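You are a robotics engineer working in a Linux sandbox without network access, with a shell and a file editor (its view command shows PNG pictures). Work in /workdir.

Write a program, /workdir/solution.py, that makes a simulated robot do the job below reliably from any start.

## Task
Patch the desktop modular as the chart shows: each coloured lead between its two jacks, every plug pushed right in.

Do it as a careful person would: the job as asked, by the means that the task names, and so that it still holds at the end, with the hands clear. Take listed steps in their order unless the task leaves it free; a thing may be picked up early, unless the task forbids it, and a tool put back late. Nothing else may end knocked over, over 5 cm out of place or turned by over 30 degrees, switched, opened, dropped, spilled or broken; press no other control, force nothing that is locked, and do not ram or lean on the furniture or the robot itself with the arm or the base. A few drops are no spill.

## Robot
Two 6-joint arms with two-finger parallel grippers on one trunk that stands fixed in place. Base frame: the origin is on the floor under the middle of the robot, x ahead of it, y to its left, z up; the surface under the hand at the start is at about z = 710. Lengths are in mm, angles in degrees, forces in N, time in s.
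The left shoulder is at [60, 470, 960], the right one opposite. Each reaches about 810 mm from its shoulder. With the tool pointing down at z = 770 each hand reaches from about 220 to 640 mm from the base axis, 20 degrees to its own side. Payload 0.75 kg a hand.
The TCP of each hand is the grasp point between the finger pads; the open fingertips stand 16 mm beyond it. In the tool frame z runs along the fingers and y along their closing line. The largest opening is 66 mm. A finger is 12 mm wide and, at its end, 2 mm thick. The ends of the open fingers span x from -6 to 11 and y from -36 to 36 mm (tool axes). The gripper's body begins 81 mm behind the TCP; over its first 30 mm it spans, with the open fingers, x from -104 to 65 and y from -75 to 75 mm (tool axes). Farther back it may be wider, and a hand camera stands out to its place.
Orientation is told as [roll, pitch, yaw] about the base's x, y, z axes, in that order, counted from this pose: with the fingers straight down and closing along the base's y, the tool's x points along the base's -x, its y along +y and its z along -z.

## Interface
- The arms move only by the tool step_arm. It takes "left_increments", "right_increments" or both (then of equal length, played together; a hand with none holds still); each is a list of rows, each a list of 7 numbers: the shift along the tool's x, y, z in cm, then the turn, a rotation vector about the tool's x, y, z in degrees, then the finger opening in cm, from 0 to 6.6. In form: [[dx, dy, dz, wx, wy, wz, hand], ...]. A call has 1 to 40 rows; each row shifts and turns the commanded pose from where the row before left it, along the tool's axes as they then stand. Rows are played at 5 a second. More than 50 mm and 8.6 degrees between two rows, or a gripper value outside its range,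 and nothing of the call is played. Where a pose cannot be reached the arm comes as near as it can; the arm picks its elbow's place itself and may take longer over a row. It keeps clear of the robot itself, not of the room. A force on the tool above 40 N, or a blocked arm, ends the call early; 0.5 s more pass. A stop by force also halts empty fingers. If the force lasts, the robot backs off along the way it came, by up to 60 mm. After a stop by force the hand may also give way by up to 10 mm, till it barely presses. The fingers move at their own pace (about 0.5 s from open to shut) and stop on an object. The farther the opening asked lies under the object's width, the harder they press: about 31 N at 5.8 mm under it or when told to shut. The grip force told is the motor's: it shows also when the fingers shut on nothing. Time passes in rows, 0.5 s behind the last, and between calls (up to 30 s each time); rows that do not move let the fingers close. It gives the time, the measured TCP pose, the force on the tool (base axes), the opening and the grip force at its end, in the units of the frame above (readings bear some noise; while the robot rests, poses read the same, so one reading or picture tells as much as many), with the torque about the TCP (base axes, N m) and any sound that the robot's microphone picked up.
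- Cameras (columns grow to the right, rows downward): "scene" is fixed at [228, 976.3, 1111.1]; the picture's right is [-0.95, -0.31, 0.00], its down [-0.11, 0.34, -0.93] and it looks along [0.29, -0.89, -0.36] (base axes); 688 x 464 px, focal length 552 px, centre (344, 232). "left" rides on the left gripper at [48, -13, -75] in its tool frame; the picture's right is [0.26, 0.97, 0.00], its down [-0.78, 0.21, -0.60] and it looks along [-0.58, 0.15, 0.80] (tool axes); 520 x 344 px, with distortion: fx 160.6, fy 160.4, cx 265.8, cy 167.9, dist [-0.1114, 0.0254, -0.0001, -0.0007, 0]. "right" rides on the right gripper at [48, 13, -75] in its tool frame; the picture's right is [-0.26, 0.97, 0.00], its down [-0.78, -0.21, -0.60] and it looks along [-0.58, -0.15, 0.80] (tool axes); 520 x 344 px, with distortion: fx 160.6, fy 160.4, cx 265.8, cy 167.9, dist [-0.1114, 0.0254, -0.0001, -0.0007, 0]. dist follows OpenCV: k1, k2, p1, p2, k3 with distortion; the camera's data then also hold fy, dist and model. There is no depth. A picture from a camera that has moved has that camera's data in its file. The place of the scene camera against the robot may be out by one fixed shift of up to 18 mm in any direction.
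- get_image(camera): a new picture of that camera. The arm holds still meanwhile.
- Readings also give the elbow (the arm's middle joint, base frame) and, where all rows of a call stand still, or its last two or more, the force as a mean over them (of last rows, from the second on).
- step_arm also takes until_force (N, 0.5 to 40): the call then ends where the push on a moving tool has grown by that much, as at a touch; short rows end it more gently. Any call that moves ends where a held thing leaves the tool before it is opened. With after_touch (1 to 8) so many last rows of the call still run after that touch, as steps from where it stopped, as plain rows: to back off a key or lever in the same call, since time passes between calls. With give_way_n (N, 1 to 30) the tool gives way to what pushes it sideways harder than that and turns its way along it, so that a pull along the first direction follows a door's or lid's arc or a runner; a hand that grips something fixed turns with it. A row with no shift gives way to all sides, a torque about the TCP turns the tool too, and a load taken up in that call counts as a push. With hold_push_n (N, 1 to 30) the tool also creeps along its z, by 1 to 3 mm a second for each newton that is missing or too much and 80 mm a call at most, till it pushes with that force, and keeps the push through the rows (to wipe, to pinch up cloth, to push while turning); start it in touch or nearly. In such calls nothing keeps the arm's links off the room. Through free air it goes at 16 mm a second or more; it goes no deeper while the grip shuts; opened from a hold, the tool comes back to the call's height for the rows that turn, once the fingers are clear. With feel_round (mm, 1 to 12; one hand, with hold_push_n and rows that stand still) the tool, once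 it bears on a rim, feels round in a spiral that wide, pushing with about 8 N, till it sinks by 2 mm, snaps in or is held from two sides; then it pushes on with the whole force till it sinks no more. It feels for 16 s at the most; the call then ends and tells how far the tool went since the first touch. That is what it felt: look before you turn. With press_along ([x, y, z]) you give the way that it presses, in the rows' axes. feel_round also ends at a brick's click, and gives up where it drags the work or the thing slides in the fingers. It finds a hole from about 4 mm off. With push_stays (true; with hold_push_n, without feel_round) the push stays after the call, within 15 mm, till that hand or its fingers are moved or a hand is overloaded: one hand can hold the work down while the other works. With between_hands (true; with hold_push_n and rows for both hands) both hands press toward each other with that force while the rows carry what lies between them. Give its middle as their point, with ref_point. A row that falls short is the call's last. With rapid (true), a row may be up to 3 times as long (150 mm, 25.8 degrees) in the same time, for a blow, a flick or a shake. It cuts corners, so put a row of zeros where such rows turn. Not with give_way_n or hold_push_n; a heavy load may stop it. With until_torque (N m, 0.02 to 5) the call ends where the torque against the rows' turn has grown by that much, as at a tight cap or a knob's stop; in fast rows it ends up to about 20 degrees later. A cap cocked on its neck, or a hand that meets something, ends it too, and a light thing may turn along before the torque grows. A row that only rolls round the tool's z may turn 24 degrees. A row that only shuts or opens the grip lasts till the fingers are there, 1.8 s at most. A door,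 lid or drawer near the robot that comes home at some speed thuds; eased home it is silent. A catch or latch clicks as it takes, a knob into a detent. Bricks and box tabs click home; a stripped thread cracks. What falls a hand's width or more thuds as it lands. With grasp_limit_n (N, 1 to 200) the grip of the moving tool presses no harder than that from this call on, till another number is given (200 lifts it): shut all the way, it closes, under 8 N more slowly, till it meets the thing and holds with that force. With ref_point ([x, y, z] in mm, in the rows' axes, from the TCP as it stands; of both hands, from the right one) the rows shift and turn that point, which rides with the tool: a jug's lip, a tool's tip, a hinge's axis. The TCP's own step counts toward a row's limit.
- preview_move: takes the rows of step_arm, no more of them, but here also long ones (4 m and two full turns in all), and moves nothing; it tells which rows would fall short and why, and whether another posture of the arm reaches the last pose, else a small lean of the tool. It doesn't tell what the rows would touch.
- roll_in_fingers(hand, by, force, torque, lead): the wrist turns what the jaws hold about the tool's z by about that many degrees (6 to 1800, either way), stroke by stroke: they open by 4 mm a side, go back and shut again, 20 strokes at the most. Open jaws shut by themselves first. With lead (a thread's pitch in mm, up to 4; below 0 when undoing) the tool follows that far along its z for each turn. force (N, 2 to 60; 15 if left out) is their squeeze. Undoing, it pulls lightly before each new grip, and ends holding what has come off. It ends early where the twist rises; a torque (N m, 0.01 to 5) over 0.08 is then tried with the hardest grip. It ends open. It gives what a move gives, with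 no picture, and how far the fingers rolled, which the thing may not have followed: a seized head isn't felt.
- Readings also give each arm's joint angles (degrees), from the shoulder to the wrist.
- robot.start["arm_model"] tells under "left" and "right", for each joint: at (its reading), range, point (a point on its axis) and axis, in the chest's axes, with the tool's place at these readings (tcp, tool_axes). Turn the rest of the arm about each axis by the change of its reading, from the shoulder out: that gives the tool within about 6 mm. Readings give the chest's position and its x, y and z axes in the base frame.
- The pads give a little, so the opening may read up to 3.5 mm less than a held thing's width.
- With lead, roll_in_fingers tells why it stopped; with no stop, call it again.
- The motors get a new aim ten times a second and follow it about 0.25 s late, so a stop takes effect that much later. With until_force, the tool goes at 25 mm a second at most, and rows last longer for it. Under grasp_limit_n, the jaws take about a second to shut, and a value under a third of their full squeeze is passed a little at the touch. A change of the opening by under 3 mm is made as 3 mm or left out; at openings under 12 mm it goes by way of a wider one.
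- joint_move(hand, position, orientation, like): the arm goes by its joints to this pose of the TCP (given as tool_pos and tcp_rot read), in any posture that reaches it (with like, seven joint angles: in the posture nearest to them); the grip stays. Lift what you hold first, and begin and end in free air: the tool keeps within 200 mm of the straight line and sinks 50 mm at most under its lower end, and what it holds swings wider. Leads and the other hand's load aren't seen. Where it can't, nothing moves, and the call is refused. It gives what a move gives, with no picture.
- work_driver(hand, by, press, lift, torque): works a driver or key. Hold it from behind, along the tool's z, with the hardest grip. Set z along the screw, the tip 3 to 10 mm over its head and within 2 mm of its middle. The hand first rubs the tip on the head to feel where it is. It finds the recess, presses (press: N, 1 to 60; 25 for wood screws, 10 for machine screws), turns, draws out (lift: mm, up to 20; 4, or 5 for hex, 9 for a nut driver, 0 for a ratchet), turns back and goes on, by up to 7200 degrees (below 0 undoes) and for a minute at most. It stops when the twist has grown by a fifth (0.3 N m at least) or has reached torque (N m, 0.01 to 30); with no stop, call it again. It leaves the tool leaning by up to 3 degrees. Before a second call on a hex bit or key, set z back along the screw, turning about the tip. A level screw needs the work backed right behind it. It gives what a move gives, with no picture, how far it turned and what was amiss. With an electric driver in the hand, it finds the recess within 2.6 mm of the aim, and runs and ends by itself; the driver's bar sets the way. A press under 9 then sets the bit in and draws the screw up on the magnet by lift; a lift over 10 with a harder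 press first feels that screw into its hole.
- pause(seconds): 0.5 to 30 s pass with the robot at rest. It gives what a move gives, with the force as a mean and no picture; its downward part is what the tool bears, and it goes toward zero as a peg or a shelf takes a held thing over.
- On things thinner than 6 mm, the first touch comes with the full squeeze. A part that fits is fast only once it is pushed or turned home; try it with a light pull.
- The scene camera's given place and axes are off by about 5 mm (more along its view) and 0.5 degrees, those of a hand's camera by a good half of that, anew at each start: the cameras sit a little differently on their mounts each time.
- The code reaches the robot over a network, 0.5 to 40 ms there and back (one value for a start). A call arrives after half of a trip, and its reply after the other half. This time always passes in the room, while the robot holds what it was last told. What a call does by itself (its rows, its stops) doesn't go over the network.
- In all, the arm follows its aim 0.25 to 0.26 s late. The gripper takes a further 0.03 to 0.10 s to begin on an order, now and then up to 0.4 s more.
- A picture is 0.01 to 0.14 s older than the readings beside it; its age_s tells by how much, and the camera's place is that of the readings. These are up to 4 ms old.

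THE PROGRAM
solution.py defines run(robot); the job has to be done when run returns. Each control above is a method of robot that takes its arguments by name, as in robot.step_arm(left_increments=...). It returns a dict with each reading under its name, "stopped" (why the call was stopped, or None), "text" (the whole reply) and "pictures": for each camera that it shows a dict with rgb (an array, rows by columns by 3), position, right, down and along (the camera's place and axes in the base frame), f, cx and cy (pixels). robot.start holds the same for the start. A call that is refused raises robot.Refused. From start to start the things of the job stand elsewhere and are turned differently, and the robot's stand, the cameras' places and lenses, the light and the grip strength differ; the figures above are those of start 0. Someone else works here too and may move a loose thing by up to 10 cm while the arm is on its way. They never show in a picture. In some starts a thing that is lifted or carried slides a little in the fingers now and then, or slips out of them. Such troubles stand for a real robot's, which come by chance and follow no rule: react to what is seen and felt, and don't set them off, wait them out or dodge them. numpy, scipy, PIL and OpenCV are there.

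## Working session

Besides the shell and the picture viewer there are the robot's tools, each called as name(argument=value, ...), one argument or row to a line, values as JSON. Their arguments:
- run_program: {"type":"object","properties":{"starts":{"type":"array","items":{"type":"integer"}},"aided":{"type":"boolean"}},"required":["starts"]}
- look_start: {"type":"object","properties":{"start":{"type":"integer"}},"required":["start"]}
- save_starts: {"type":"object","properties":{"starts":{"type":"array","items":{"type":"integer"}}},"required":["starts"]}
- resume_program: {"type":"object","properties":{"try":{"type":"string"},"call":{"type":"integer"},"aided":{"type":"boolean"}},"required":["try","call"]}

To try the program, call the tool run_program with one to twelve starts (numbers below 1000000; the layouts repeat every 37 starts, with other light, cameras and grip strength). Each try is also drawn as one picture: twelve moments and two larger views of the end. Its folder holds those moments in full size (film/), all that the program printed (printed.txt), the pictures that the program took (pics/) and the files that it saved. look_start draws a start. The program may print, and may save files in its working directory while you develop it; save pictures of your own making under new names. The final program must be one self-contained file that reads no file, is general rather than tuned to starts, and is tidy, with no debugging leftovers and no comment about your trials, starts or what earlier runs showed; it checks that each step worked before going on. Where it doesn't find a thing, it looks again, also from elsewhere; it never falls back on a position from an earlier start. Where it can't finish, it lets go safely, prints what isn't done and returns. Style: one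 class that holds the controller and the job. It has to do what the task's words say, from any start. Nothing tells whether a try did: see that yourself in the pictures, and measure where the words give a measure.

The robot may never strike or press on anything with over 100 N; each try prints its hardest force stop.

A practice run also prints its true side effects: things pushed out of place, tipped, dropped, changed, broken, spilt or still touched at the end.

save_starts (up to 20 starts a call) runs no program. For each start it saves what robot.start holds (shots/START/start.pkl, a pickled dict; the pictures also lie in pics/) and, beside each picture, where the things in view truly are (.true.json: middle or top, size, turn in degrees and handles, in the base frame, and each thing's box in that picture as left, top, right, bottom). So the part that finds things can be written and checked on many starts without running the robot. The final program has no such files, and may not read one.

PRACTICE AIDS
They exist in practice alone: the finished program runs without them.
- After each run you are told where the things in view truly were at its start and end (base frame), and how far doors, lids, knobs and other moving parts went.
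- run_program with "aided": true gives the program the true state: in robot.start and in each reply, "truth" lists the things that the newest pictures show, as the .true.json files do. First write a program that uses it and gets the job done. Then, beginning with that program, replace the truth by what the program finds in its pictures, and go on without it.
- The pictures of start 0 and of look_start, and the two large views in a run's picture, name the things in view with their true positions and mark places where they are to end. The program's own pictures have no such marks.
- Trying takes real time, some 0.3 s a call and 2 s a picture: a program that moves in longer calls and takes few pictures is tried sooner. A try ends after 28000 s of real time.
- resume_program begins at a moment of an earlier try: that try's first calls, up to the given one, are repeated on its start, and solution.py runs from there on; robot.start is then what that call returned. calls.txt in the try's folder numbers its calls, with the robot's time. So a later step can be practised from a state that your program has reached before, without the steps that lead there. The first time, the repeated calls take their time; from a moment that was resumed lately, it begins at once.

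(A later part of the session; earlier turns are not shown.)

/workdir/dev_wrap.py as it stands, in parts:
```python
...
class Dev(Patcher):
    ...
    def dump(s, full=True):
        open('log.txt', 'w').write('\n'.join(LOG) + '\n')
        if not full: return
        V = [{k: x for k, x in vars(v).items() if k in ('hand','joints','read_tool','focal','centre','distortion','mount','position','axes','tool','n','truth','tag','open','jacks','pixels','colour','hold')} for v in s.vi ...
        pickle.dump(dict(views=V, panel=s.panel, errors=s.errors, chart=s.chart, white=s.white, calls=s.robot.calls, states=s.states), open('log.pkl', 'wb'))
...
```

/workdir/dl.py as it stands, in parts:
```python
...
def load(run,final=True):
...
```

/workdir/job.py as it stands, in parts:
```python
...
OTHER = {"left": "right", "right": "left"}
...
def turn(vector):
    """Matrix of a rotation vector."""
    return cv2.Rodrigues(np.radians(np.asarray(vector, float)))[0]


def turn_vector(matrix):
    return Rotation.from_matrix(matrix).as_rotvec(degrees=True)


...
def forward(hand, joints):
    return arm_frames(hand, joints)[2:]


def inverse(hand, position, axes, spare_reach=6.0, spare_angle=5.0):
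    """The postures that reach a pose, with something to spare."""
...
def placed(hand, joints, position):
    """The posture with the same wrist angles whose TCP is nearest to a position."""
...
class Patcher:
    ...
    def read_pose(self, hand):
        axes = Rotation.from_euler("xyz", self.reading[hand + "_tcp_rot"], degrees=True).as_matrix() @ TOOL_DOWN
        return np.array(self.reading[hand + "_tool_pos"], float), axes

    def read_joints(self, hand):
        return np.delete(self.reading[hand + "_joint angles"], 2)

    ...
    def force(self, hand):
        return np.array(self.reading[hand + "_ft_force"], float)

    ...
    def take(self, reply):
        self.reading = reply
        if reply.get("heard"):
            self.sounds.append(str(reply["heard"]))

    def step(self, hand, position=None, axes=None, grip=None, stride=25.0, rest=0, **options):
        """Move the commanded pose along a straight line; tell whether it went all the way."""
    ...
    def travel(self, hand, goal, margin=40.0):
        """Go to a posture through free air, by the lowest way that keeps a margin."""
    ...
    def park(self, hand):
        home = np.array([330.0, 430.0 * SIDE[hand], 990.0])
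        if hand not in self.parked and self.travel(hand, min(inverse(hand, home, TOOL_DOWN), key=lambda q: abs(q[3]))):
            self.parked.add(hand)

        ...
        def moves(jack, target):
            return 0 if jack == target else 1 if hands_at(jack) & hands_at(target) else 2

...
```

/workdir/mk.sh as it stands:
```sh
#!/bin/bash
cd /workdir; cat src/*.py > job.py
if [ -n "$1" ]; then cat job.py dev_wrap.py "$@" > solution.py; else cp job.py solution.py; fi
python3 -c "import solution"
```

```bash
cd /workdir; cut -c1-420 runs/018_start0/log.txt
```

```text
12  find_plugs [([580, 308, 717], 91), ([597, 272, 717], 90)] -> (plug([595. 270. 718.] yaw 22 pitch 0 s 1.69), plug([578. 305. 718.] yaw 24 pitch 0 s 1.58))
29  sink miss [-5.4  0.3  3.2] F [-7.   4.1  9.9] -> (3.16, [-6.8  3.1  4.8])
33  check_hold hold([32.  -4.4  0.1  0.3 -0.1] paint 0.94 edges 0.79) open 12.4 [([575, 311, 766], 90), ([597, 272, 717], 90)] -> True
33  take_loose  -> True
35    REFUSED joint_move [482.3 217.  862.4] [ 33.9  18.8   0.  122.2  36.3 -12.5 -67.3] it found no way there; nothing moved
36    REFUSED joint_move [479.9 217.4 898.7] [ 34.   13.4   0.  123.8  35.6 -12.5 -66.9] it found no way there; nothing moved
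37    REFUSED joint_move [436.7 223.9 898.9] [ 35.2   7.2   0.  130.9  29.6  -9.4 -67.6] it found no way there; nothing moved
37  travel left [ 26.  16. 114.  -9.  12. -76.] to [ 58.  26. 114.  90. -46. -49.] -> False
44  ring_offset 1 -> ([-0.6 -1.3  0. ], False)
[([438, 151, 807], 1), ([592, 303, 717], 90)]
48    STOP step_arm stopped in row 3 (left hand): it sank and bears again, or is held from two sides; the comm
(1, 0) (0, 0) calls 4 [ 0.  -0.9  8.1] [-0.2 -0.7  3.2] end [  5.2   0.4 -26.1] F [-2.7  5.4  3.7] [-1.1  1.   1.8] t 8.4 | the left tool went since the first touch: [1.1, -0.1, -8.6] / stopped in row 3 (left hand): it sank and bears again, or is held from two sides; the commanded pose is now the measured one
[([441, 149, 758], 1), ([593, 301, 717], 87)]
   up [ 4.2  0.7 12.8]
(1, 0) (3, 0) calls 7 [ 1.7 -2.  10.5] [ 1.5 -1.7  7. ] end [ 8.  -3.8 -3.2] F [-0.7  3.5  1.6] [ 3.5  3.  10. ] t 17.5 | the left tool went since the first touch: [3.7, 0.8, -3.9]
[([439, 146, 782], 18), ([589, 302, 717], 90)]
   up [-3.3  0.6 -1.5]
63    STOP step_arm stopped in row 3 (left hand): it sank and bears again, or is held from two sides; the comm
(1, 0) (-3, 0) calls 4 [-3.8 -0.1  8.2] [-2.8 -1.4  9.3] end [  1.6  -6.  -12.6] F [ 3.3 -5.5 -8.5] [ 1.4 -0.2 -1.1] t 13.7 | the left tool went since the first touch: [2.2, -0.7, -8.6] / stopped in row 3 (left hand): it sank and bears again, or is held from two sides; the commanded pose is now the measured one
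[([430, 145, 776], 38), ([589, 301, 717], 90)]
   up [ 1.5 -3.2 14.1]
72    STOP step_arm stopped in row 3 (left hand): it sank and bears again, or is held from two sides; the comm
(1, 0) (0, 4) calls 7 [-0.5  3.7  6.9] [-1.5  5.2  2.2] end [  5.4   6.5 -20.4] F [-0.4 -0.7  0.8] [-0.1 -0.3  0. ] t 6.2 | the left tool went since the first touch: [5.6, 1.6, -5.7] / stopped in row 3 (left hand): it sank and bears again, or is held from two sides; the commanded pose is now the measured one
[([432, 155, 771], 50), ([589, 302, 717], 90)]
   up [ 5.7  8.9 13.8]
81    STOP step_arm stopped in row 3 (left hand): it sank and bears again, or is held from two sides; the comm
(1, 0) (0, -4) calls 7 [ 0.1 -5.6  8.7] [ 0.3 -6.   6.7] end [  5.   -2.5 -27.9] F [ 2.  -1.6  0.9] [0.4 0.4 0.7] t 4.9 | the left tool went since the first touch: [4.4, 0.0, -6.3] / stopped in row 3 (left hand): it sank and bears again, or is held from two sides; the commanded pose is now the measured one
[([430, 146, 765], 61), ([589, 302, 717], 89)]
   up [ 5.   0.6 12.8]
89  ring_offset 0 -> (None, False)
[([430, 213, 817], 62), ([585, 301, 717], 90)]
92    STOP step_arm stopped in row 3 (left hand): it sank and bears again, or is held from two sides; the comm
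(0, 0) (0, 0) calls 3 [-0.3 -1.   8.3] [-0.6 -0.1  2.9] end [  7.3  -0.8 -45.1] F [-3.4  3.9  4.6] [-1.7  1.   2. ] t 6.1 | the left tool went since the first touch: [5.3, 1.0, -14.6] / stopped in row 3 (left hand): it sank and bears again, or is held from two sides; the commanded pose is now the measured one
[([434, 212, 753], 81), ([585, 301, 717], 90)]
   up [ 7.7  2.1 14.7]
(0, 0) (4, 3) calls 7 [3.8 2.5 8.6] [3.3 2.8 4.2] end [ 11.2   5.6 -44.9] F [-2.7  2.8  5. ] [-6.4 -0.7 11.1] t 19.9 | the left tool went since the first touch: [5.6, 3.0, -0.2]
[([437, 218, 753], 82), ([596, 291, 718], 82)]
   up [15.3 22.2  5.3]
(0, 0) (-4, -3) calls 7 [-3.2 -2.9 10.7] [-3.7 -3.4  6.7] end [ -5.1  -4.6 -45.6] F [0.1 1.2 2.1] [6.9 2.  9.8] t 20.1 | the left tool went since the first touch: [-2.0, -2.3, -0.2]
[([421, 207, 753], 84), ([601, 291, 718], 87)]
   up [-21.1 -11.    3.3]
(0, 0) (7, 0) calls 7 [ 7.7 -1.  10.3] [ 9.1 -1.6 11.8] end [ 12.4  -2.8 -45.2] F [ 2.2 -2.5 -7.5] [ 2.9  1.5 11.4] t 20.5 | the left tool went since the first touch: [0.1, 0.9, -1.3]
[([437, 210, 753], 82), ([601, 292, 717], 88)]
   up [ 3.6 -0.   1.4]
```

```bash
cd /workdir
cat > dev_x.py <<'E'
def run(robot):
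    b = Dev(robot); rng = np.random.default_rng(1); D = []
    for h, qs in (('left', ([58, 16, 110, 90, -46, -49], [19, 32, 80, 61, 78, -131], [26, 5, 105, -9, 52, -76])), ('right', ([68, 22, 105, 95, -51, -44], [75, 25, 94, -70, 55, 124]))):
        b.park(OTHER[h])
        for q in qs:
            q = np.array(q, float); p = forward(h, q)[0]; q = placed(h, q, np.array([p[0], p[1], 900.]))
            if not b.travel(h, q): continue
            def rec(tag): D.append(dict(h=h, tag=tag, cmd=copy.deepcopy(b.command[h]), pose=b.read_pose(h), q=b.read_joints(h), F=b.force(h), T=b.reading[h + '_ft_torque'], t=b.reading['time_s']))
            rec('start'); b.step(h, rest=1); rec('rest')
            c = b.command[h]
            for k in range(22):
                d = rng.normal(size=3) * (3 if k % 6 else 8); r = rng.normal(size=3) * (0.8 if k % 6 else 2)
                b.step(h, c[0] + d, turn(r) @ c[1], rest=k % 2); rec('move')
                if k % 7 == 0: b.take(b.robot.pause(seconds=0.5)); rec('pause')
    pickle.dump(D, open('fric.pkl', 'wb')); b.dump()
E
./mk.sh dev_x.py
```

```text
(no output)
```

run_program(
  starts=[0,4,7],
)

```text
start 0: the program ran to its end; ended at 149 s after 163 calls; force stops 0; side effects: none; picture: runs/019_start0/film.png
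truly, at the start (base frame, mm): blue patch lead middle [465.0, 554.0, 713.0]; blue patch plug middle [608.0, 513.0, 717.0], turned -114.0 degrees; blue patch plug middle [591.0, 476.0, 717.0], turned -114.0 degrees; orange patch lead middle [545.0, 336.0, 713.0]; orange patch plug middle [674.0, 366.0, 717.0], turned -63.0 degrees; orange patch plug middle [692.0, 330.0, 717.0], turned -63.0 degrees; yellow patch lead middle [448.0, 278.0, 713.0]; yellow patch plug middle [580.0, 308.0, 717.0], turned -66.0 degrees; yellow patch plug middle [597.0, 272.0, 717.0], turned -65.0 degrees; purple patch lead middle [427.0, -234.0, 713.0]; purple patch plug middle [567.0, -187.0, 717.0], turned -79.0 degrees; purple patch plug middle [575.0, -226.0, 717.0], turned -79.0 degrees; green patch lead middle [550.0, -201.0, 715.0]; green patch plug middle [690.0, -226.0, 717.0], turned -101.0 degrees; red patch lead middle [461.0, -348.0, 713.0]; red patch plug middle [604.0, -385.0, 717.0], turned -112.0 degrees
truly, at the end (base frame, mm): blue patch lead middle [465.0, 554.0, 713.0]; blue patch plug middle [608.0, 513.0, 717.0], turned -114.0 degrees; blue patch plug middle [591.0, 476.0, 717.0], turned -114.0 degrees; orange patch lead middle [545.0, 336.0, 713.0]; orange patch plug middle [674.0, 366.0, 717.0], turned -63.0 degrees; orange patch plug middle [692.0, 330.0, 717.0], turned -63.0 degrees; yellow patch lead middle [448.0, 278.0, 713.0]; yellow patch plug middle [580.0, 308.0, 717.0], turned -66.0 degrees; yellow patch plug middle [597.0, 272.0, 717.0], turned -65.0 degrees; purple patch lead middle [427.0, -234.0, 713.0]; purple patch plug middle [567.0, -187.0, 717.0], turned -79.0 degrees; purple patch plug middle [575.0, -226.0, 717.0], turned -79.0 degrees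; green patch lead middle [550.0, -201.0, 715.0]; green patch plug middle [697.0, -187.0, 717.0], turned -101.0 degrees; green patch plug middle [690.0, -226.0, 717.0], turned -101.0 degrees; red patch lead middle [461.0, -348.0, 713.0]

start 4: the program ran to its end; ended at 155 s after 162 calls; force stops 0; side effects: none; picture: runs/019_start4/film.png
truly, at the start (base frame, mm): blue patch lead middle [497.0, 290.0, 713.0]; blue patch plug middle [626.0, 338.0, 717.0], turned -60.0 degrees; blue patch plug middle [646.0, 303.0, 717.0], turned -60.0 degrees; orange patch lead middle [409.0, 243.0, 713.0]; orange patch plug middle [558.0, 251.0, 717.0], turned -95.0 degrees; orange patch plug middle [554.0, 211.0, 717.0], turned -95.0 degrees; yellow patch lead middle [450.0, 137.0, 713.0]; yellow patch plug middle [595.0, 169.0, 717.0], turned -85.0 degrees; yellow patch plug middle [599.0, 129.0, 717.0], turned -85.0 degrees; purple patch lead middle [438.0, -360.0, 713.0]; purple patch plug middle [584.0, -337.0, 717.0], turned -89.0 degrees; green patch lead middle [571.0, -395.0, 713.0]; green patch plug middle [716.0, -398.0, 717.0], turned -126.0 degrees; green patch plug middle [693.0, -431.0, 717.0], turned -126.0 degrees; red patch lead middle [475.0, -618.0, 713.0]; red patch plug middle [592.0, -526.0, 717.0], turned -60.0 degrees
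truly, at the end (base frame, mm): blue patch lead middle [497.0, 290.0, 713.0]; blue patch plug middle [626.0, 338.0, 717.0], turned -60.0 degrees; blue patch plug middle [646.0, 303.0, 717.0], turned -60.0 degrees; orange patch lead middle [409.0, 243.0, 713.0]; orange patch plug middle [558.0, 251.0, 717.0], turned -95.0 degrees; orange patch plug middle [554.0, 211.0, 717.0], turned -95.0 degrees; yellow patch lead middle [450.0, 137.0, 713.0]; yellow patch plug middle [595.0, 169.0, 717.0], turned -85.0 degrees; yellow patch plug middle [599.0, 129.0, 717.0], turned -85.0 degrees; purple patch lead middle [438.0, -360.0, 713.0]; purple patch plug middle [584.0, -337.0, 717.0], turned -89.0 degrees; purple patch plug middle [585.0, -377.0, 717.0], turned -88.0 degrees; green patch lead middle [571.0, -395.0, 713.0]; green patch plug middle [716.0, -398.0, 717.0], turned -126.0 degrees; green patch plug middle [693.0, -431.0, 717.0], turned -126.0 degrees; red patch lead middle [475.0, -618.0, 713.0]

start 7: the program ran to its end; ended at 149 s after 163 calls; force stops 0; side effects: none; picture: runs/019_start7/film.png
truly, at the start (base frame, mm): blue patch lead middle [474.0, 471.0, 713.0]; blue patch plug middle [613.0, 523.0, 717.0], turned -77.0 degrees; blue patch plug middle [622.0, 484.0, 717.0], turned -77.0 degrees; orange patch lead middle [435.0, 403.0, 714.0]; orange patch plug middle [587.0, 421.0, 717.0], turned -92.0 degrees; orange patch plug middle [576.0, 390.0, 717.0], turned -82.0 degrees; yellow patch lead middle [398.0, 358.0, 714.0]; yellow patch plug middle [541.0, 334.0, 717.0], turned -111.0 degrees; yellow patch plug middle [536.0, 297.0, 717.0], turned -107.0 degrees; purple patch lead middle [421.0, -223.0, 713.0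]; purple patch plug middle [565.0, -187.0, 717.0], turned -84.0 degrees; purple patch plug middle [569.0, -227.0, 717.0], turned -84.0 degrees; green patch lead middle [462.0, -311.0, 714.0]; green patch plug middle [605.0, -270.0, 717.0], turned -83.0 degrees; green patch plug middle [610.0, -309.0, 717.0], turned -82.0 degrees; red patch lead middle [493.0, -348.0, 714.0]
truly, at the end (base frame, mm): blue patch lead middle [474.0, 471.0, 713.0]; blue patch plug middle [613.0, 523.0, 717.0], turned -77.0 degrees; blue patch plug middle [622.0, 484.0, 717.0], turned -77.0 degrees; orange patch lead middle [435.0, 403.0, 714.0]; orange patch plug middle [587.0, 421.0, 717.0], turned -92.0 degrees; orange patch plug middle [576.0, 390.0, 717.0], turned -82.0 degrees; yellow patch lead middle [398.0, 358.0, 714.0]; yellow patch plug middle [541.0, 334.0, 717.0], turned -111.0 degrees; yellow patch plug middle [536.0, 297.0, 717.0], turned -107.0 degrees; purple patch lead middle [421.0, -223.0, 713.0]; purple patch plug middle [565.0, -187.0, 717.0], turned -84.0 degrees; purple patch plug middle [569.0, -227.0, 717.0], turned -84.0 degrees; green patch lead middle [462.0, -311.0, 714.0]; green patch plug middle [605.0, -270.0, 717.0], turned -83.0 degrees; green patch plug middle [610.0, -309.0, 717.0], turned -82.0 degrees; red patch lead middle [493.0, -348.0, 714.0]
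```

```bash
cd /workdir; cat > t_fric.py <<'E'
import sys,pickle
from job import *
np.set_printoptions(suppress=True,linewidth=220,precision=2)
def ik(h,pose,near):
    s=inverse(h,*pose,0,0); return min(s,key=lambda q:np.abs(q-near).sum())
D=pickle.load(open(f'runs/{sys.argv[1]}/fric.pkl','rb'))
last=None
for d in D[:int(sys.argv[2])]:
    qc=ik(d['h'],d['cmd'],d['q']); q=ik(d['h'],d['pose'],d['q'])
    if d['tag']=='start': print(d['h'],d['q'],q-d['q']); last=q
    print(d['tag'][:2],'dq',q-last,'e',qc-q,d['F']); last=q
E
python3 t_fric.py 019_start0 56
```

```text
left [ 57.8  25.2 110.2  89.6 -45.4 -48.8] [ 0.04  0.07  0.05 -0.14 -0.09  0.15]
st dq [0. 0. 0. 0. 0. 0.] e [ 0.16 -0.22 -0.97  0.54 -0.51 -0.35] [-3.5  6.7  2.3]
re dq [-0.    0.03 -0.03  0.07 -0.07 -0.  ] e [ 0.16 -0.25 -0.94  0.47 -0.44 -0.35] [-2.8  6.5  2.6]
mo dq [-0.92 -0.05 -0.06  2.    1.68 -0.2 ] e [-0.28 -1.75 -0.1  -0.18  0.26  0.44] [ 5.2 -8.2 -6.2]
pa dq [-0.05 -0.07  0.01  0.11  0.24 -0.05] e [-0.23 -1.69 -0.11 -0.29  0.02  0.5 ] [ 5.1 -8.4 -6. ]
mo dq [ 1.24  0.    0.04 -0.83 -2.41 -0.13] e [ 0.09 -0.41 -0.75 -0.17 -0.48 -0.38] [-2.6  4.7  2.9]
mo dq [ 0.08  0.28 -0.23  0.01 -0.15 -0.2 ] e [ 0.12 -0.33 -0.52 -0.79 -0.02  0.02] [-2.8  7.2  3.3]
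mo dq [ 0.01  0.01 -0.52  1.82 -0.01 -1.15] e [ 0.1  -0.56 -0.78 -0.13  0.07 -0.11] [-2.1  5.2  0.2]
mo dq [ 0.95 -0.04 -0.   -0.76 -0.08  1.02] e [ 0.25 -0.29 -0.36 -0.69 -0.62  0.55] [-1.6  4.1  2. ]
mo dq [-1.41  1.18 -1.98  0.68 -0.1  -3.37] e [-0.02 -0.24 -0.83  0.11 -0.17 -0.33] [-4.9  6.8  2.4]
mo dq [ 1.85  0.08  0.98 -4.82 -0.82  5.74] e [ 0.08 -0.3  -0.03 -0.55 -0.61  0.1 ] [ 0.7 -0.5  3.3]
mo dq [-1.45 -0.01  0.59  1.92  1.25 -1.79] e [ 0.01 -1.42 -0.13  0.35  0.12 -0.51] [ 2.9 -5.5 -3.1]
pa dq [ 0.   -0.02  0.03 -0.01 -0.    0.02] e [ 0.   -1.4  -0.16  0.36  0.12 -0.53] [ 2.3 -3.6 -4.4]
mo dq [-0.85 -0.43  0.67  0.18  1.25 -0.19] e [-0.03 -1.9   0.12 -0.15  0.11  0.15] [ 4.5 -8.1 -6.5]
mo dq [ 0.53  0.01 -0.61 -0.54 -1.46  0.34] e [ 0.24 -0.8  -0.51 -0.3  -0.29  0.02] [-2.3  5.6  0. ]
mo dq [-0.03 -0.04  0.9  -0.58  1.15  1.56] e [-0.12 -1.17 -0.05 -0.13 -0.08 -0.  ] [ 2.4 -6.1 -1.8]
mo dq [-0.24  0.02 -0.    1.37  0.22 -2.03] e [-0.05 -1.04 -0.49  0.2  -0.18 -0.31] [ 1.1 -1.4 -2.1]
mo dq [ 0.38 -1.19  2.73 -3.4  -0.    1.09] e [ 0.02 -1.9  -0.07 -0.29 -0.18 -0.44] [ 4.9 -7.4 -6.3]
mo dq [ 0.16  0.09 -1.95  1.1  -1.27  0.46] e [ 0.1  -0.18 -0.92 -0.19 -0.25  0.03] [-3.1  6.7  3.2]
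mo dq [-0.33  0.35 -0.72  2.29  0.32 -1.39] e [-0.22 -0.19 -1.05  0.26  0.02 -0.31] [-4.   6.2  2. ]
pa dq [-0.02  0.01 -0.03  0.09  0.08 -0.03] e [-0.2  -0.2  -1.02  0.16 -0.07 -0.28] [-4.2  4.6  1.6]
mo dq [-0.59 -0.03  0.18 -0.85  2.38 -0.47] e [-0.2  -1.13 -0.24 -0.47 -0.1   0.07] [ 2.5 -5.7 -3.3]
mo dq [ 1.05  0.67 -0.68  0.92 -3.39  0.81] e [ 0.16 -0.11 -0.51 -0.66 -0.49  0.69] [-2.8  7.8  2.4]
mo dq [-0.2  -0.2   1.19 -2.25  0.94  0.51] e [-0.22 -1.77 -0.26  0.03  0.22 -0.26] [ 4.4 -8.8 -5.3]
mo dq [-0.86  1.89 -4.12  3.39 -0.72 -2.41] e [-0.21 -0.17 -0.42 -0.8  -0.34  0.82] [-4.6  7.1  2.2]
mo dq [ 0.97 -0.17  2.21 -1.44 -0.31  2.06] e [ 0.24 -1.81  0.23 -0.61 -0.51  0.4 ] [ 5.3 -7.7 -5.8]
mo dq [-0.81  0.04 -0.59  1.95  2.66 -3.31] e [-0.06 -1.53 -0.71  0.26  0.19 -0.31] [-0.1  0.2 -5.1]
mo dq [ 1.02 -0.81  1.88 -2.05 -2.21  4.4 ] e [ 0.13 -1.8   0.01 -0.56 -0.34  0.28] [ 6.1 -7.8 -6.5]
pa dq [ 0.03 -0.01 -0.04  0.17 -0.09 -0.14] e [ 0.1  -1.79  0.05 -0.73 -0.25  0.42] [ 6.  -7.9 -5.4]
left [  19.2   40.5   80.    60.8   77.5 -130.5] [-0.03 -0.04 -0.04 -0.06 -0.03  0.05]
st dq [0. 0. 0. 0. 0. 0.] e [-0.17 -0.14 -0.89  0.26  0.53 -0.55] [-9.6  3.2  2.2]
re dq [-0.01  0.05 -0.12 -0.03  0.12 -0.04] e [-0.16 -0.19 -0.77  0.29  0.41 -0.51] [-9.7  2.2  2.8]
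mo dq [-0.31  0.72 -0.06  0.38  1.61 -3.13] e [-0.2  -0.39 -0.52  0.58  0.24 -0.33] [-8.2  2.7  2.8]
pa dq [-0.02 -0.01  0.08  0.18 -0.08 -0.3 ] e [-0.19 -0.38 -0.6   0.4   0.32 -0.03] [-4.9  1.8  3.5]
mo dq [ 0.73  0.1  -0.9  -1.39 -1.42  4.08] e [ 0.03 -0.65 -0.52  0.18 -0.27 -0.06] [-7.6  2.9  0.7]
mo dq [-0.18  0.22 -0.86  0.04  0.86 -0.24] e [-0.24 -0.29 -0.8   0.32  0.5  -0.15] [-10.3   2.9   2. ]
mo dq [-0.21  0.01  1.68  1.66 -1.51 -1.55] e [-0.22 -1.07  0.07  0.74 -0.45 -0.28] [ 1.7 -0.9 -0.2]
mo dq [-0.04 -0.04  0.25 -0.24  0.5  -0.08] e [-0.1  -0.75 -0.18 -0.1   0.41  0.12] [ 0.8 -0.7  1.9]
mo dq [ 0.02  0.01 -0.91 -0.88  1.23  2.65] e [-0.17 -1.29 -0.25  0.25  0.06 -0.12] [-5.5  1.9 -1. ]
mo dq [-0.02  0.03  1.61  0.28 -1.55 -2.24] e [ 0.19 -2.14  0.08  0.46 -0.23 -0.07] [12.6 -4.5 -4.6]
mo dq [-0.34 -0.29  1.57  1.33 -0.25 -1.32] e [-0.11 -1.9  -0.3   0.53  0.08  0.06] [12.8 -3.  -5.7]
pa dq [ 0.   -0.02 -0.   -0.01  0.01  0.02] e [-0.11 -1.88 -0.3   0.53  0.07  0.04] [12.  -4.1 -5.4]
mo dq [ 0.21  0.43 -4.88 -3.47  1.76  3.98] e [ 0.32 -0.44 -0.66 -0.14  0.31  0.31] [-9.2  3.5  1. ]
mo dq [ 0.05  0.03  3.61  2.41 -2.32 -3.33] e [ 0.05 -2.    0.08  0.53 -0.19 -0.09] [10.8 -2.6 -4.5]
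mo dq [ 0.    0.23 -2.69  0.85  1.72  1.13] e [ 0.41 -0.15 -1.09  0.61  0.41  0.41] [-9.6  3.9  2.1]
mo dq [ 0.23 -0.17  0.02 -2.51 -0.68  1.33] e [ 0.37 -2.28 -0.05  0.06 -0.29  0.54] [13.3 -4.5 -5.4]
mo dq [ 0.57 -0.12  2.01 -1.76 -1.71 -1.26] e [ 0.3  -2.3   0.11 -0.06 -0.46  0.19] [11.8 -3.1 -4.4]
mo dq [-0.73  0.09 -1.94  2.78  2.86 -0.63] e [-0.03 -0.44 -0.8   0.59  0.31  0.12] [-10.5   3.1   2.3]
mo dq [-0.01 -0.02  1.49  0.37 -1.18 -0.07] e [ 0.02 -1.88  0.25  0.58 -0.43  0.07] [ 9.9 -2.7 -2.3]
pa dq [ 0.    0.   -0.01 -0.03  0.    0.07] e [ 0.02 -1.88  0.27  0.6  -0.43 -0.  ] [ 8.6 -3.4 -2.1]
mo dq [-0.   -0.04  0.67  0.45 -0.73 -1.12] e [-0.05 -1.84 -0.1   0.46  0.   -0.12] [ 9.5 -3.3 -3.5]
mo dq [ 0.2  -0.03 -1.23 -1.19  1.46  1.4 ] e [ 0.18 -1.2  -0.99  0.1   0.72  0.07] [-4.3 -0.6 -2.3]
mo dq [ 0.   -0.02 -0.78 -0.39  0.09  0.04] e [-0.26 -0.57 -0.45  0.36  0.02 -0.21] [-9.8  2.4  1.9]
mo dq [-0.71  1.97 -1.72  3.29  3.66  0.37] e [-0.24 -0.5  -0.52  0.79  0.45  0.11] [-10.9   3.3   2. ]
mo dq [ 0.31 -2.1   4.15 -2.1  -4.62 -1.12] e [ 0.13 -2.06 -0.2   0.09  0.08 -0.01] [13.1 -3.6 -5. ]
mo dq [ 0.02  0.05 -1.17 -0.02  0.05  0.27] e [ 0.26 -1.42 -0.75  0.56  0.24  0.1 ] [-1.8  0.8 -2.4]
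mo dq [ 0.1  -0.08 -0.82 -0.88  0.11  0.04] e [ 0.2  -0.86 -0.55  0.18  0.19 -0.27] [-5.9  1.9 -0.9]
pa dq [ 0.    0.04 -0.1  -0.05  0.1   0.01] e [ 0.2  -0.9  -0.44  0.23  0.09 -0.28] [-5.5  2.4  0. ]
```

```bash
cd /workdir && cat > t_fric2.py <<'E'
import sys,pickle
from job import *
np.set_printoptions(suppress=True,linewidth=220,precision=2)
def ik(h,pose,near):
    s=inverse(h,*pose,0,0); return min(s,key=lambda q:np.abs(q-near).sum())
def jac(h,q):
    p,R=forward(h,q); J=[]
    for k in range(6):
        p2,R2=forward(h,q+0.01*np.eye(6)[k]); J.append(np.r_[(p2-p)/1000/np.radians(0.01), turn_vector(R2@R.T)/0.01])
    return np.array(J).T
D=pickle.load(open(f'runs/{sys.argv[1]}/fric.pkl','rb'))
groups=[]
for d in D:
    qc=ik(d['h'],d['cmd'],d['q']); q=ik(d['h'],d['pose'],d['q'])
    if d['tag']=='start': groups.append([]); last=q
    tau=jac(d['h'],q).T@np.r_[d['F'],d['T']]
    groups[-1].append(np.r_[q-last,qc-q,tau,d['tag']=='pause']); last=q
for g in groups:
    g=np.array(g); print('--')
    for k in range(6):
        dq,e,t=g[:,k],g[:,6+k],g[:,12+k]; c=np.polyfit(t,e,1); r=e-np.polyval(c,t)
        up,dn=dq>0.3,dq<-0.3
        print(k+1,'e=%.2f*tau%+.2f res %.2f'%(c[0],c[1],r.std()),'| up e %.2f+-%.2f tau %.2f+-%.2f | dn e %.2f+-%.2f tau %.2f+-%.2f'%(e[up].mean(),e[up].std(),t[up].mean(),t[up].std(),e[dn].mean(),e[dn].std(),t[dn].mean(),t[dn].std()))
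g=np.array(groups[0])
for r in g: print('%5.2f %5.2f %5.2f | %5.2f %5.2f %5.2f | %5.2f %5.2f %5.2f'%(r[0],r[6],r[12],r[1],r[7],r[13],r[2],r[8],r[14]),r[-1])
E
python3 t_fric2.py 019_start0
```

```text
--
1 e=-0.06*tau+0.00 res 0.15 | up e 0.15+-0.08 tau -0.15+-1.09 | dn e -0.13+-0.11 tau 0.18+-1.07
2 e=-0.47*tau-0.66 res 0.20 | up e -0.18+-0.05 tau -0.57+-0.06 | dn e -1.87+-0.05 tau 2.43+-0.04
3 e=-0.25*tau-0.35 res 0.19 | up e -0.02+-0.14 tau -1.18+-0.21 | dn e -0.72+-0.21 tau 1.71+-0.18
4 e=0.08*tau-0.18 res 0.40 | up e -0.08+-0.37 tau 0.24+-0.37 | dn e -0.37+-0.23 tau -0.07+-0.34
5 e=0.07*tau-0.18 res 0.25 | up e 0.09+-0.13 tau 0.64+-0.80 | dn e -0.41+-0.12 tau -0.04+-1.08
6 e=0.78*tau-0.00 res 0.38 | up e 0.14+-0.33 tau 0.04+-0.06 | dn e -0.12+-0.39 tau -0.04+-0.04
--
1 e=-0.04*tau+0.02 res 0.19 | up e 0.15+-0.11 tau -1.18+-1.85 | dn e -0.14+-0.08 tau 0.71+-1.91
2 e=-0.66*tau-0.87 res 0.38 | up e -0.44+-0.05 tau -0.39+-0.40 | dn e -2.06+-0.00 tau 1.47+-0.00
3 e=-0.17*tau-0.35 res 0.22 | up e -0.00+-0.17 tau -1.78+-0.59 | dn e -0.67+-0.23 tau 1.84+-0.37
4 e=-0.10*tau+0.34 res 0.24 | up e 0.60+-0.10 tau -0.20+-0.47 | dn e 0.11+-0.14 tau -0.15+-0.48
5 e=0.11*tau+0.10 res 0.26 | up e 0.38+-0.17 tau 1.22+-0.76 | dn e -0.25+-0.18 tau -1.55+-1.38
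6 e=-1.94*tau-0.02 res 0.23 | up e 0.18+-0.23 tau 0.02+-0.03 | dn e -0.06+-0.15 tau -0.01+-0.03
--
1 e=-0.21*tau+0.04 res 0.18 | up e 0.20+-0.15 tau -0.27+-0.12 | dn e -0.16+-0.08 tau 0.17+-0.36
2 e=-0.24*tau-0.83 res 0.55 | up e -0.32+-0.02 tau -0.18+-0.94 | dn e -1.73+-0.04 tau 0.51+-0.27
3 e=-0.15*tau-0.49 res 0.20 | up e -0.01+-0.18 tau -2.34+-0.64 | dn e -0.85+-0.13 tau 2.08+-0.66
4 e=-0.65*tau+0.03 res 0.30 | up e 0.20+-0.23 tau 0.00+-0.11 | dn e -0.34+-0.20 tau 0.06+-0.14
5 e=0.15*tau+0.08 res 0.28 | up e 0.33+-0.19 tau 0.82+-0.62 | dn e -0.33+-0.19 tau -1.23+-0.62
6 e=2.60*tau+0.01 res 0.22 | up e 0.28+-0.22 tau 0.04+-0.05 | dn e -0.14+-0.19 tau -0.03+-0.04
--
1 e=-0.05*tau-0.01 res 0.14 | up e 0.08+-0.05 tau -0.25+-1.36 | dn e -0.12+-0.09 tau 0.88+-1.17
2 e=-0.44*tau-0.71 res 0.22 | up e -0.23+-0.05 tau -1.12+-0.18 | dn e -1.91+-0.07 tau 2.73+-0.52
3 e=-0.27*tau-0.46 res 0.15 | up e 0.01+-0.20 tau -1.84+-0.12 | dn e -0.95+-0.15 tau 1.94+-0.24
4 e=0.34*tau-0.24 res 0.29 | up e 0.02+-0.25 tau 0.30+-0.46 | dn e -0.52+-0.17 tau -0.05+-0.50
5 e=0.06*tau-0.16 res 0.30 | up e 0.16+-0.15 tau 0.11+-1.19 | dn e -0.35+-0.16 tau -0.16+-1.18
6 e=2.85*tau-0.16 res 0.21 | up e 0.07+-0.23 tau 0.06+-0.05 | dn e -0.37+-0.14 tau -0.05+-0.03
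--
1 e=-0.02*tau-0.01 res 0.17 | up e 0.15+-0.07 tau -1.15+-1.48 | dn e -0.06+-0.22 tau -1.02+-0.70
2 e=-0.68*tau-0.91 res 0.30 | up e -0.42+-0.07 tau -0.66+-0.35 | dn e -2.20+-0.04 tau 1.48+-0.01
3 e=-0.24*tau-0.27 res 0.21 | up e 0.27+-0.20 tau -2.14+-0.29 | dn e -0.80+-0.19 tau 2.34+-0.32
4 e=0.07*tau-0.29 res 0.28 | up e -0.14+-0.14 tau 0.05+-0.59 | dn e -0.39+-0.27 tau 0.15+-0.56
5 e=0.12*tau+0.03 res 0.23 | up e 0.27+-0.14 tau 1.28+-0.89 | dn e -0.23+-0.13 tau -1.27+-1.16
6 e=-1.63*tau-0.03 res 0.31 | up e 0.08+-0.31 tau 0.02+-0.06 | dn e -0.16+-0.37 tau -0.03+-0.06
 0.00  0.16 -1.13 |  0.00 -0.22 -0.62 |  0.00 -0.97  1.65 0.0
-0.00  0.16 -1.28 |  0.03 -0.25 -0.82 | -0.03 -0.94  1.37 0.0
-0.92 -0.28  1.29 | -0.05 -1.75  2.31 | -0.06 -0.10 -1.20 0.0
-0.05 -0.23  1.37 | -0.07 -1.69  2.24 |  0.01 -0.11 -1.27 1.0
 1.24  0.09 -0.82 |  0.00 -0.41 -1.06 |  0.04 -0.75  0.78 0.0
 0.08  0.12 -1.70 |  0.28 -0.33 -1.11 | -0.23 -0.52  1.35 0.0
 0.01  0.10 -1.28 |  0.01 -0.56  0.27 | -0.52 -0.78  1.66 0.0
 0.95  0.25 -0.97 | -0.04 -0.29 -0.74 | -0.00 -0.36  0.69 0.0
-1.41 -0.02 -1.08 |  1.18 -0.24 -0.61 | -1.98 -0.83  1.86 0.0
 1.85  0.08  0.08 |  0.08 -0.30 -1.66 |  0.98 -0.03 -1.23 0.0
-1.45  0.01  0.97 | -0.01 -1.42  1.10 |  0.59 -0.13 -0.98 0.0
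 0.00  0.00  0.49 | -0.02 -1.40  1.84 |  0.03 -0.16 -0.02 1.0
-0.85 -0.03  1.50 | -0.43 -1.90  2.48 |  0.67  0.12 -0.97 0.0
 0.53  0.24 -1.11 |  0.01 -0.80  0.39 | -0.61 -0.51  1.83 0.0
-0.03 -0.12  1.21 | -0.04 -1.17  0.39 |  0.90 -0.05 -1.51 0.0
-0.24 -0.05  0.01 |  0.02 -1.04  0.90 | -0.00 -0.49  0.08 0.0
 0.38  0.02  1.14 | -1.19 -1.90  2.40 |  2.73 -0.07 -0.93 0.0
 0.16  0.10 -1.25 |  0.09 -0.18 -1.08 | -1.95 -0.92  1.30 0.0
-0.33 -0.22 -1.15 |  0.35 -0.19 -0.51 | -0.72 -1.05  1.67 0.0
-0.02 -0.20 -0.47 |  0.01 -0.20 -0.36 | -0.03 -1.02  1.44 1.0
-0.59 -0.20  1.08 | -0.03 -1.13  1.17 |  0.18 -0.24 -0.94 0.0
 1.05  0.16 -1.77 |  0.67 -0.11 -0.64 | -0.68 -0.51  1.78 0.0
-0.20 -0.22  1.55 | -0.20 -1.77  1.90 |  1.19 -0.26 -1.47 0.0
-0.86 -0.21 -0.98 |  1.89 -0.17 -0.51 | -4.12 -0.42  1.92 0.0
 0.97  0.24  1.26 | -0.17 -1.81  2.16 |  2.21  0.23 -1.18 0.0
-0.81 -0.06 -0.16 |  0.04 -1.53  2.55 | -0.59 -0.71  1.63 0.0
 1.02  0.13  0.96 | -0.81 -1.80  2.42 |  1.88  0.01 -1.18 0.0
 0.03  0.10  1.05 | -0.01 -1.79  1.86 | -0.04  0.05 -1.54 1.0
```

```bash
cd /workdir && cat > t_fric3.py <<'E'
import sys,pickle
from job import *
np.set_printoptions(suppress=True,linewidth=220,precision=2)
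def ik(h,pose,near):
    s=inverse(h,*pose,0,0); return min(s,key=lambda q:np.abs(q-near).sum())
D=pickle.load(open(f'runs/{sys.argv[1]}/fric.pkl','rb'))
groups=[]
for d in D:
    qc=ik(d['h'],d['cmd'],d['q']); q=ik(d['h'],d['pose'],d['q'])
    if d['tag']=='start': groups.append([]); last=q
    groups[-1].append(np.r_[q-last,qc-q,q,qc,d['tag']=='pause']); last=q
W,H=420,200
img=np.full((H*len(groups),W*4,3),255,np.uint8)
for i,g in enumerate(groups):
    g=np.array(g)
    for j,k in enumerate((0,2,3,4)):
        x=g[:,12+k]; x=(x-x.min())/(np.ptp(x))*(W-30)+15+j*W; y=i*H+H/2-(g[:,6+k]-g[:,6+k].mean())*120
        cv2.rectangle(img,(j*W,i*H),(j*W+W,i*H+H),(0,0,0)); cv2.putText(img,f'q{k+1} span {np.ptp(g[:,12+k]):.1f}',(j*W+5,i*H+14),0,.45,(0,0,0))
        for a,b,d in zip(x,y,g[:,k]): cv2.circle(img,(int(a),int(b)),3,(0,0,255) if d>0.25 else (255,0,0) if d<-0.25 else (190,190,190),-1)
cv2.imwrite('v.png',img)
E
python3 t_fric3.py 019_start0
```

```text
(no output)
```

View /workdir/v.png

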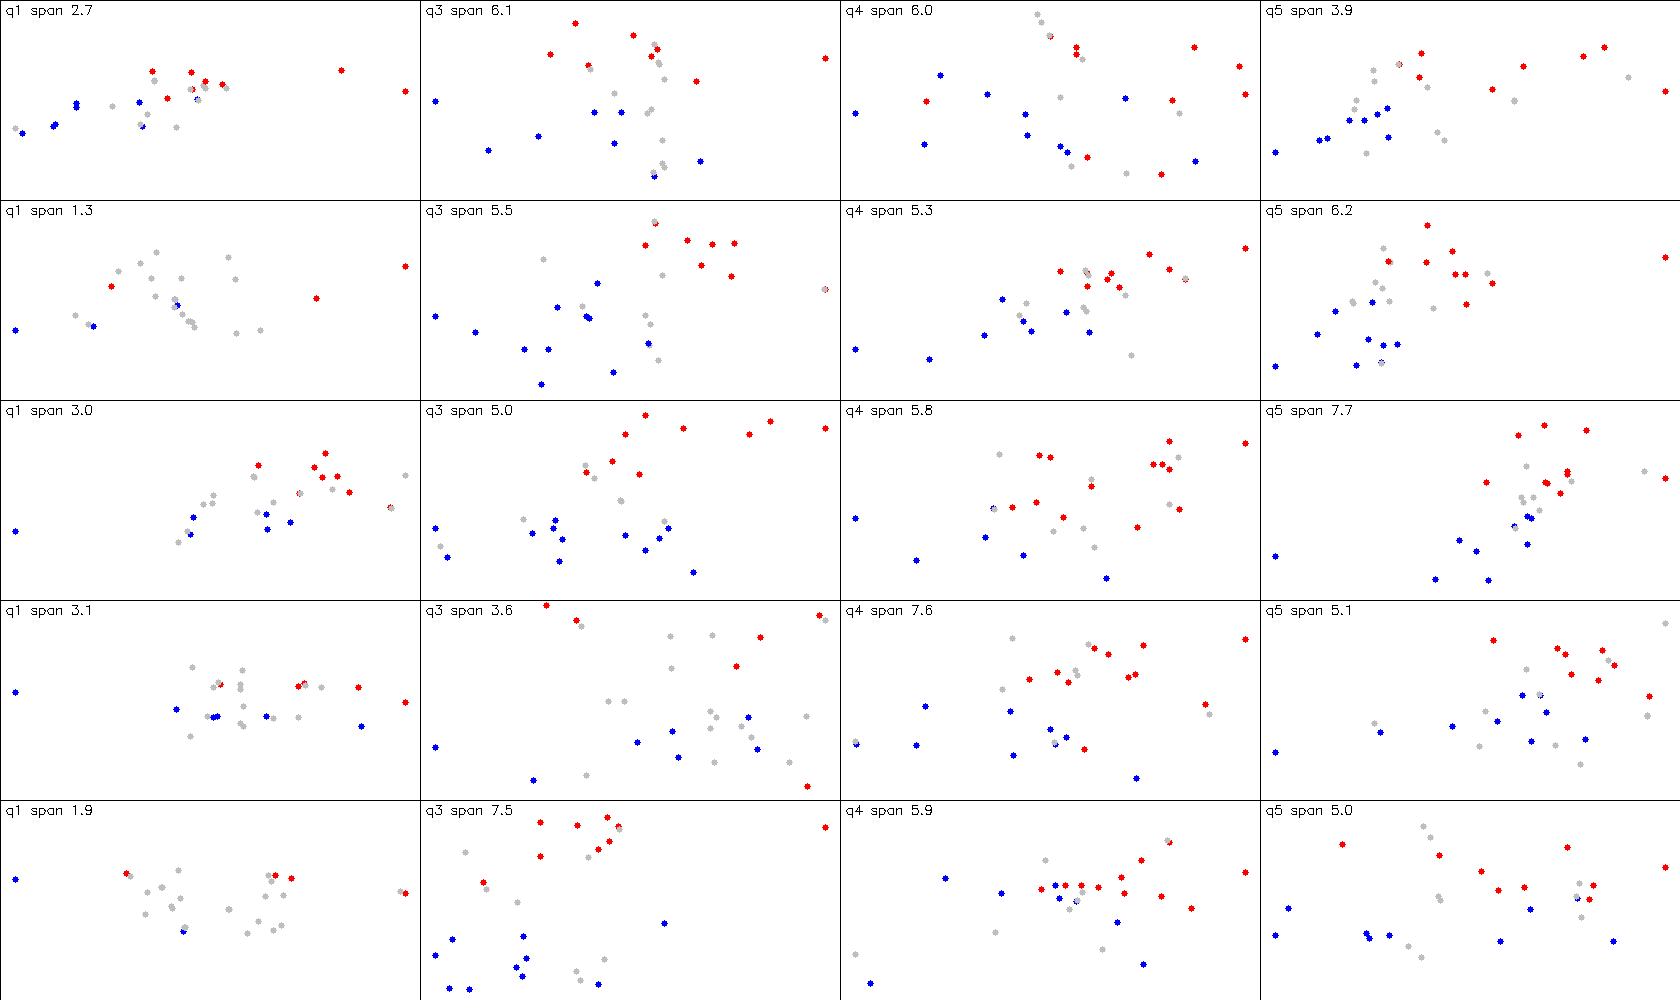

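```bash
cd /workdir && cat > dev_x.py <<'E'
def run(robot):
    b = Dev(robot); D = []; h = 'left'
    q = np.array([58, 16, 110, 90, -46, -49.]); p = forward(h, q)[0]; q = placed(h, q, np.array([p[0], p[1], 900.])); b.travel(h, q)
    def rec(tag): D.append(dict(h=h, tag=tag, cmd=copy.deepcopy(b.command[h]), pose=b.read_pose(h), q=b.read_joints(h), F=b.force(h), T=b.reading[h + '_ft_torque'], t=b.reading['time_s']))
    rec('start')
    for d, n in ((0.15, 26), (-0.15, 26), (0.6, 10), (-0.6, 10)):
        for k in range(n):
            q = q + d * np.array([1, 1, -1, 1, 1, 1]); b.step(h, *forward(h, q)); rec('move')
    for k in range(16):
        q = q + (-1) ** k * 2.5 * np.array([1, 1, -1, 1, 1, 1]); b.step(h, *forward(h, q), stride=25 if k < 8 else 4); rec('move')
    pickle.dump(D, open('fric.pkl', 'wb')); b.dump()
E
./mk.sh dev_x.py; cat > t_fric3.py <<'E'
import sys,pickle
from job import *
def ik(h,pose,near):
    s=inverse(h,*pose,0,0); return min(s,key=lambda q:np.abs(q-near).sum())
D=pickle.load(open(f'runs/{sys.argv[1]}/fric.pkl','rb'))
E=np.array([ik(d['h'],d['cmd'],d['q'])-ik(d['h'],d['pose'],d['q']) for d in D])
W,H=1300,150
img=np.full((H*6,W,3),255,np.uint8)
for k in range(6):
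    x=np.arange(len(E))*(W-20)/len(E)+10; y=k*H+H/2-(E[:,k]-E[:,k].mean())*70
    cv2.rectangle(img,(0,k*H),(W,k*H+H),(0,0,0)); cv2.putText(img,f'e{k+1} mean {E[:,k].mean():.2f} (box +-1.07)',(5,k*H+14),0,.45,(0,0,0))
    cv2.polylines(img,[np.c_[x,y].astype(np.int32)],False,(200,0,0))
    for a,b in zip(x,y): cv2.circle(img,(int(a),int(b)),2,(0,0,255),-1)
cv2.imwrite('v.png',img)
E
```

```text
(no output)
```

run_program(
  starts=[0],
)

```text
start 0: the program ran to its end; ended at 85 s after 93 calls; force stops 0; side effects: none; picture: runs/020_start0/film.png
truly, at the start (base frame, mm): blue patch lead middle [465.0, 554.0, 713.0]; blue patch plug middle [608.0, 513.0, 717.0], turned -114.0 degrees; blue patch plug middle [591.0, 476.0, 717.0], turned -114.0 degrees; orange patch lead middle [545.0, 336.0, 713.0]; orange patch plug middle [674.0, 366.0, 717.0], turned -63.0 degrees; orange patch plug middle [692.0, 330.0, 717.0], turned -63.0 degrees; yellow patch lead middle [448.0, 278.0, 713.0]; yellow patch plug middle [580.0, 308.0, 717.0], turned -66.0 degrees; yellow patch plug middle [597.0, 272.0, 717.0], turned -65.0 degrees; purple patch lead middle [427.0, -234.0, 713.0]; purple patch plug middle [567.0, -187.0, 717.0], turned -79.0 degrees; purple patch plug middle [575.0, -226.0, 717.0], turned -79.0 degrees; green patch lead middle [550.0, -201.0, 715.0]; green patch plug middle [690.0, -226.0, 717.0], turned -101.0 degrees; red patch lead middle [461.0, -348.0, 713.0]; red patch plug middle [604.0, -385.0, 717.0], turned -112.0 degrees
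truly, at the end (base frame, mm): blue patch lead middle [465.0, 554.0, 713.0]; blue patch plug middle [608.0, 513.0, 717.0], turned -114.0 degrees; blue patch plug middle [591.0, 476.0, 717.0], turned -114.0 degrees; orange patch lead middle [545.0, 336.0, 713.0]; orange patch plug middle [674.0, 366.0, 717.0], turned -63.0 degrees; orange patch plug middle [692.0, 330.0, 717.0], turned -63.0 degrees; yellow patch lead middle [448.0, 278.0, 713.0]; yellow patch plug middle [580.0, 308.0, 717.0], turned -66.0 degrees; yellow patch plug middle [597.0, 272.0, 717.0], turned -65.0 degrees; purple patch lead middle [427.0, -234.0, 713.0]; purple patch plug middle [567.0, -187.0, 717.0], turned -79.0 degrees; purple patch plug middle [575.0, -226.0, 717.0], turned -79.0 degrees; green patch lead middle [550.0, -201.0, 715.0]; green patch plug middle [697.0, -187.0, 717.0], turned -101.0 degrees; green patch plug middle [690.0, -226.0, 717.0], turned -101.0 degrees; red patch lead middle [461.0, -348.0, 713.0]
```

```bash
cd /workdir && python3 t_fric3.py 020_start0
```

```text
(no output)
```

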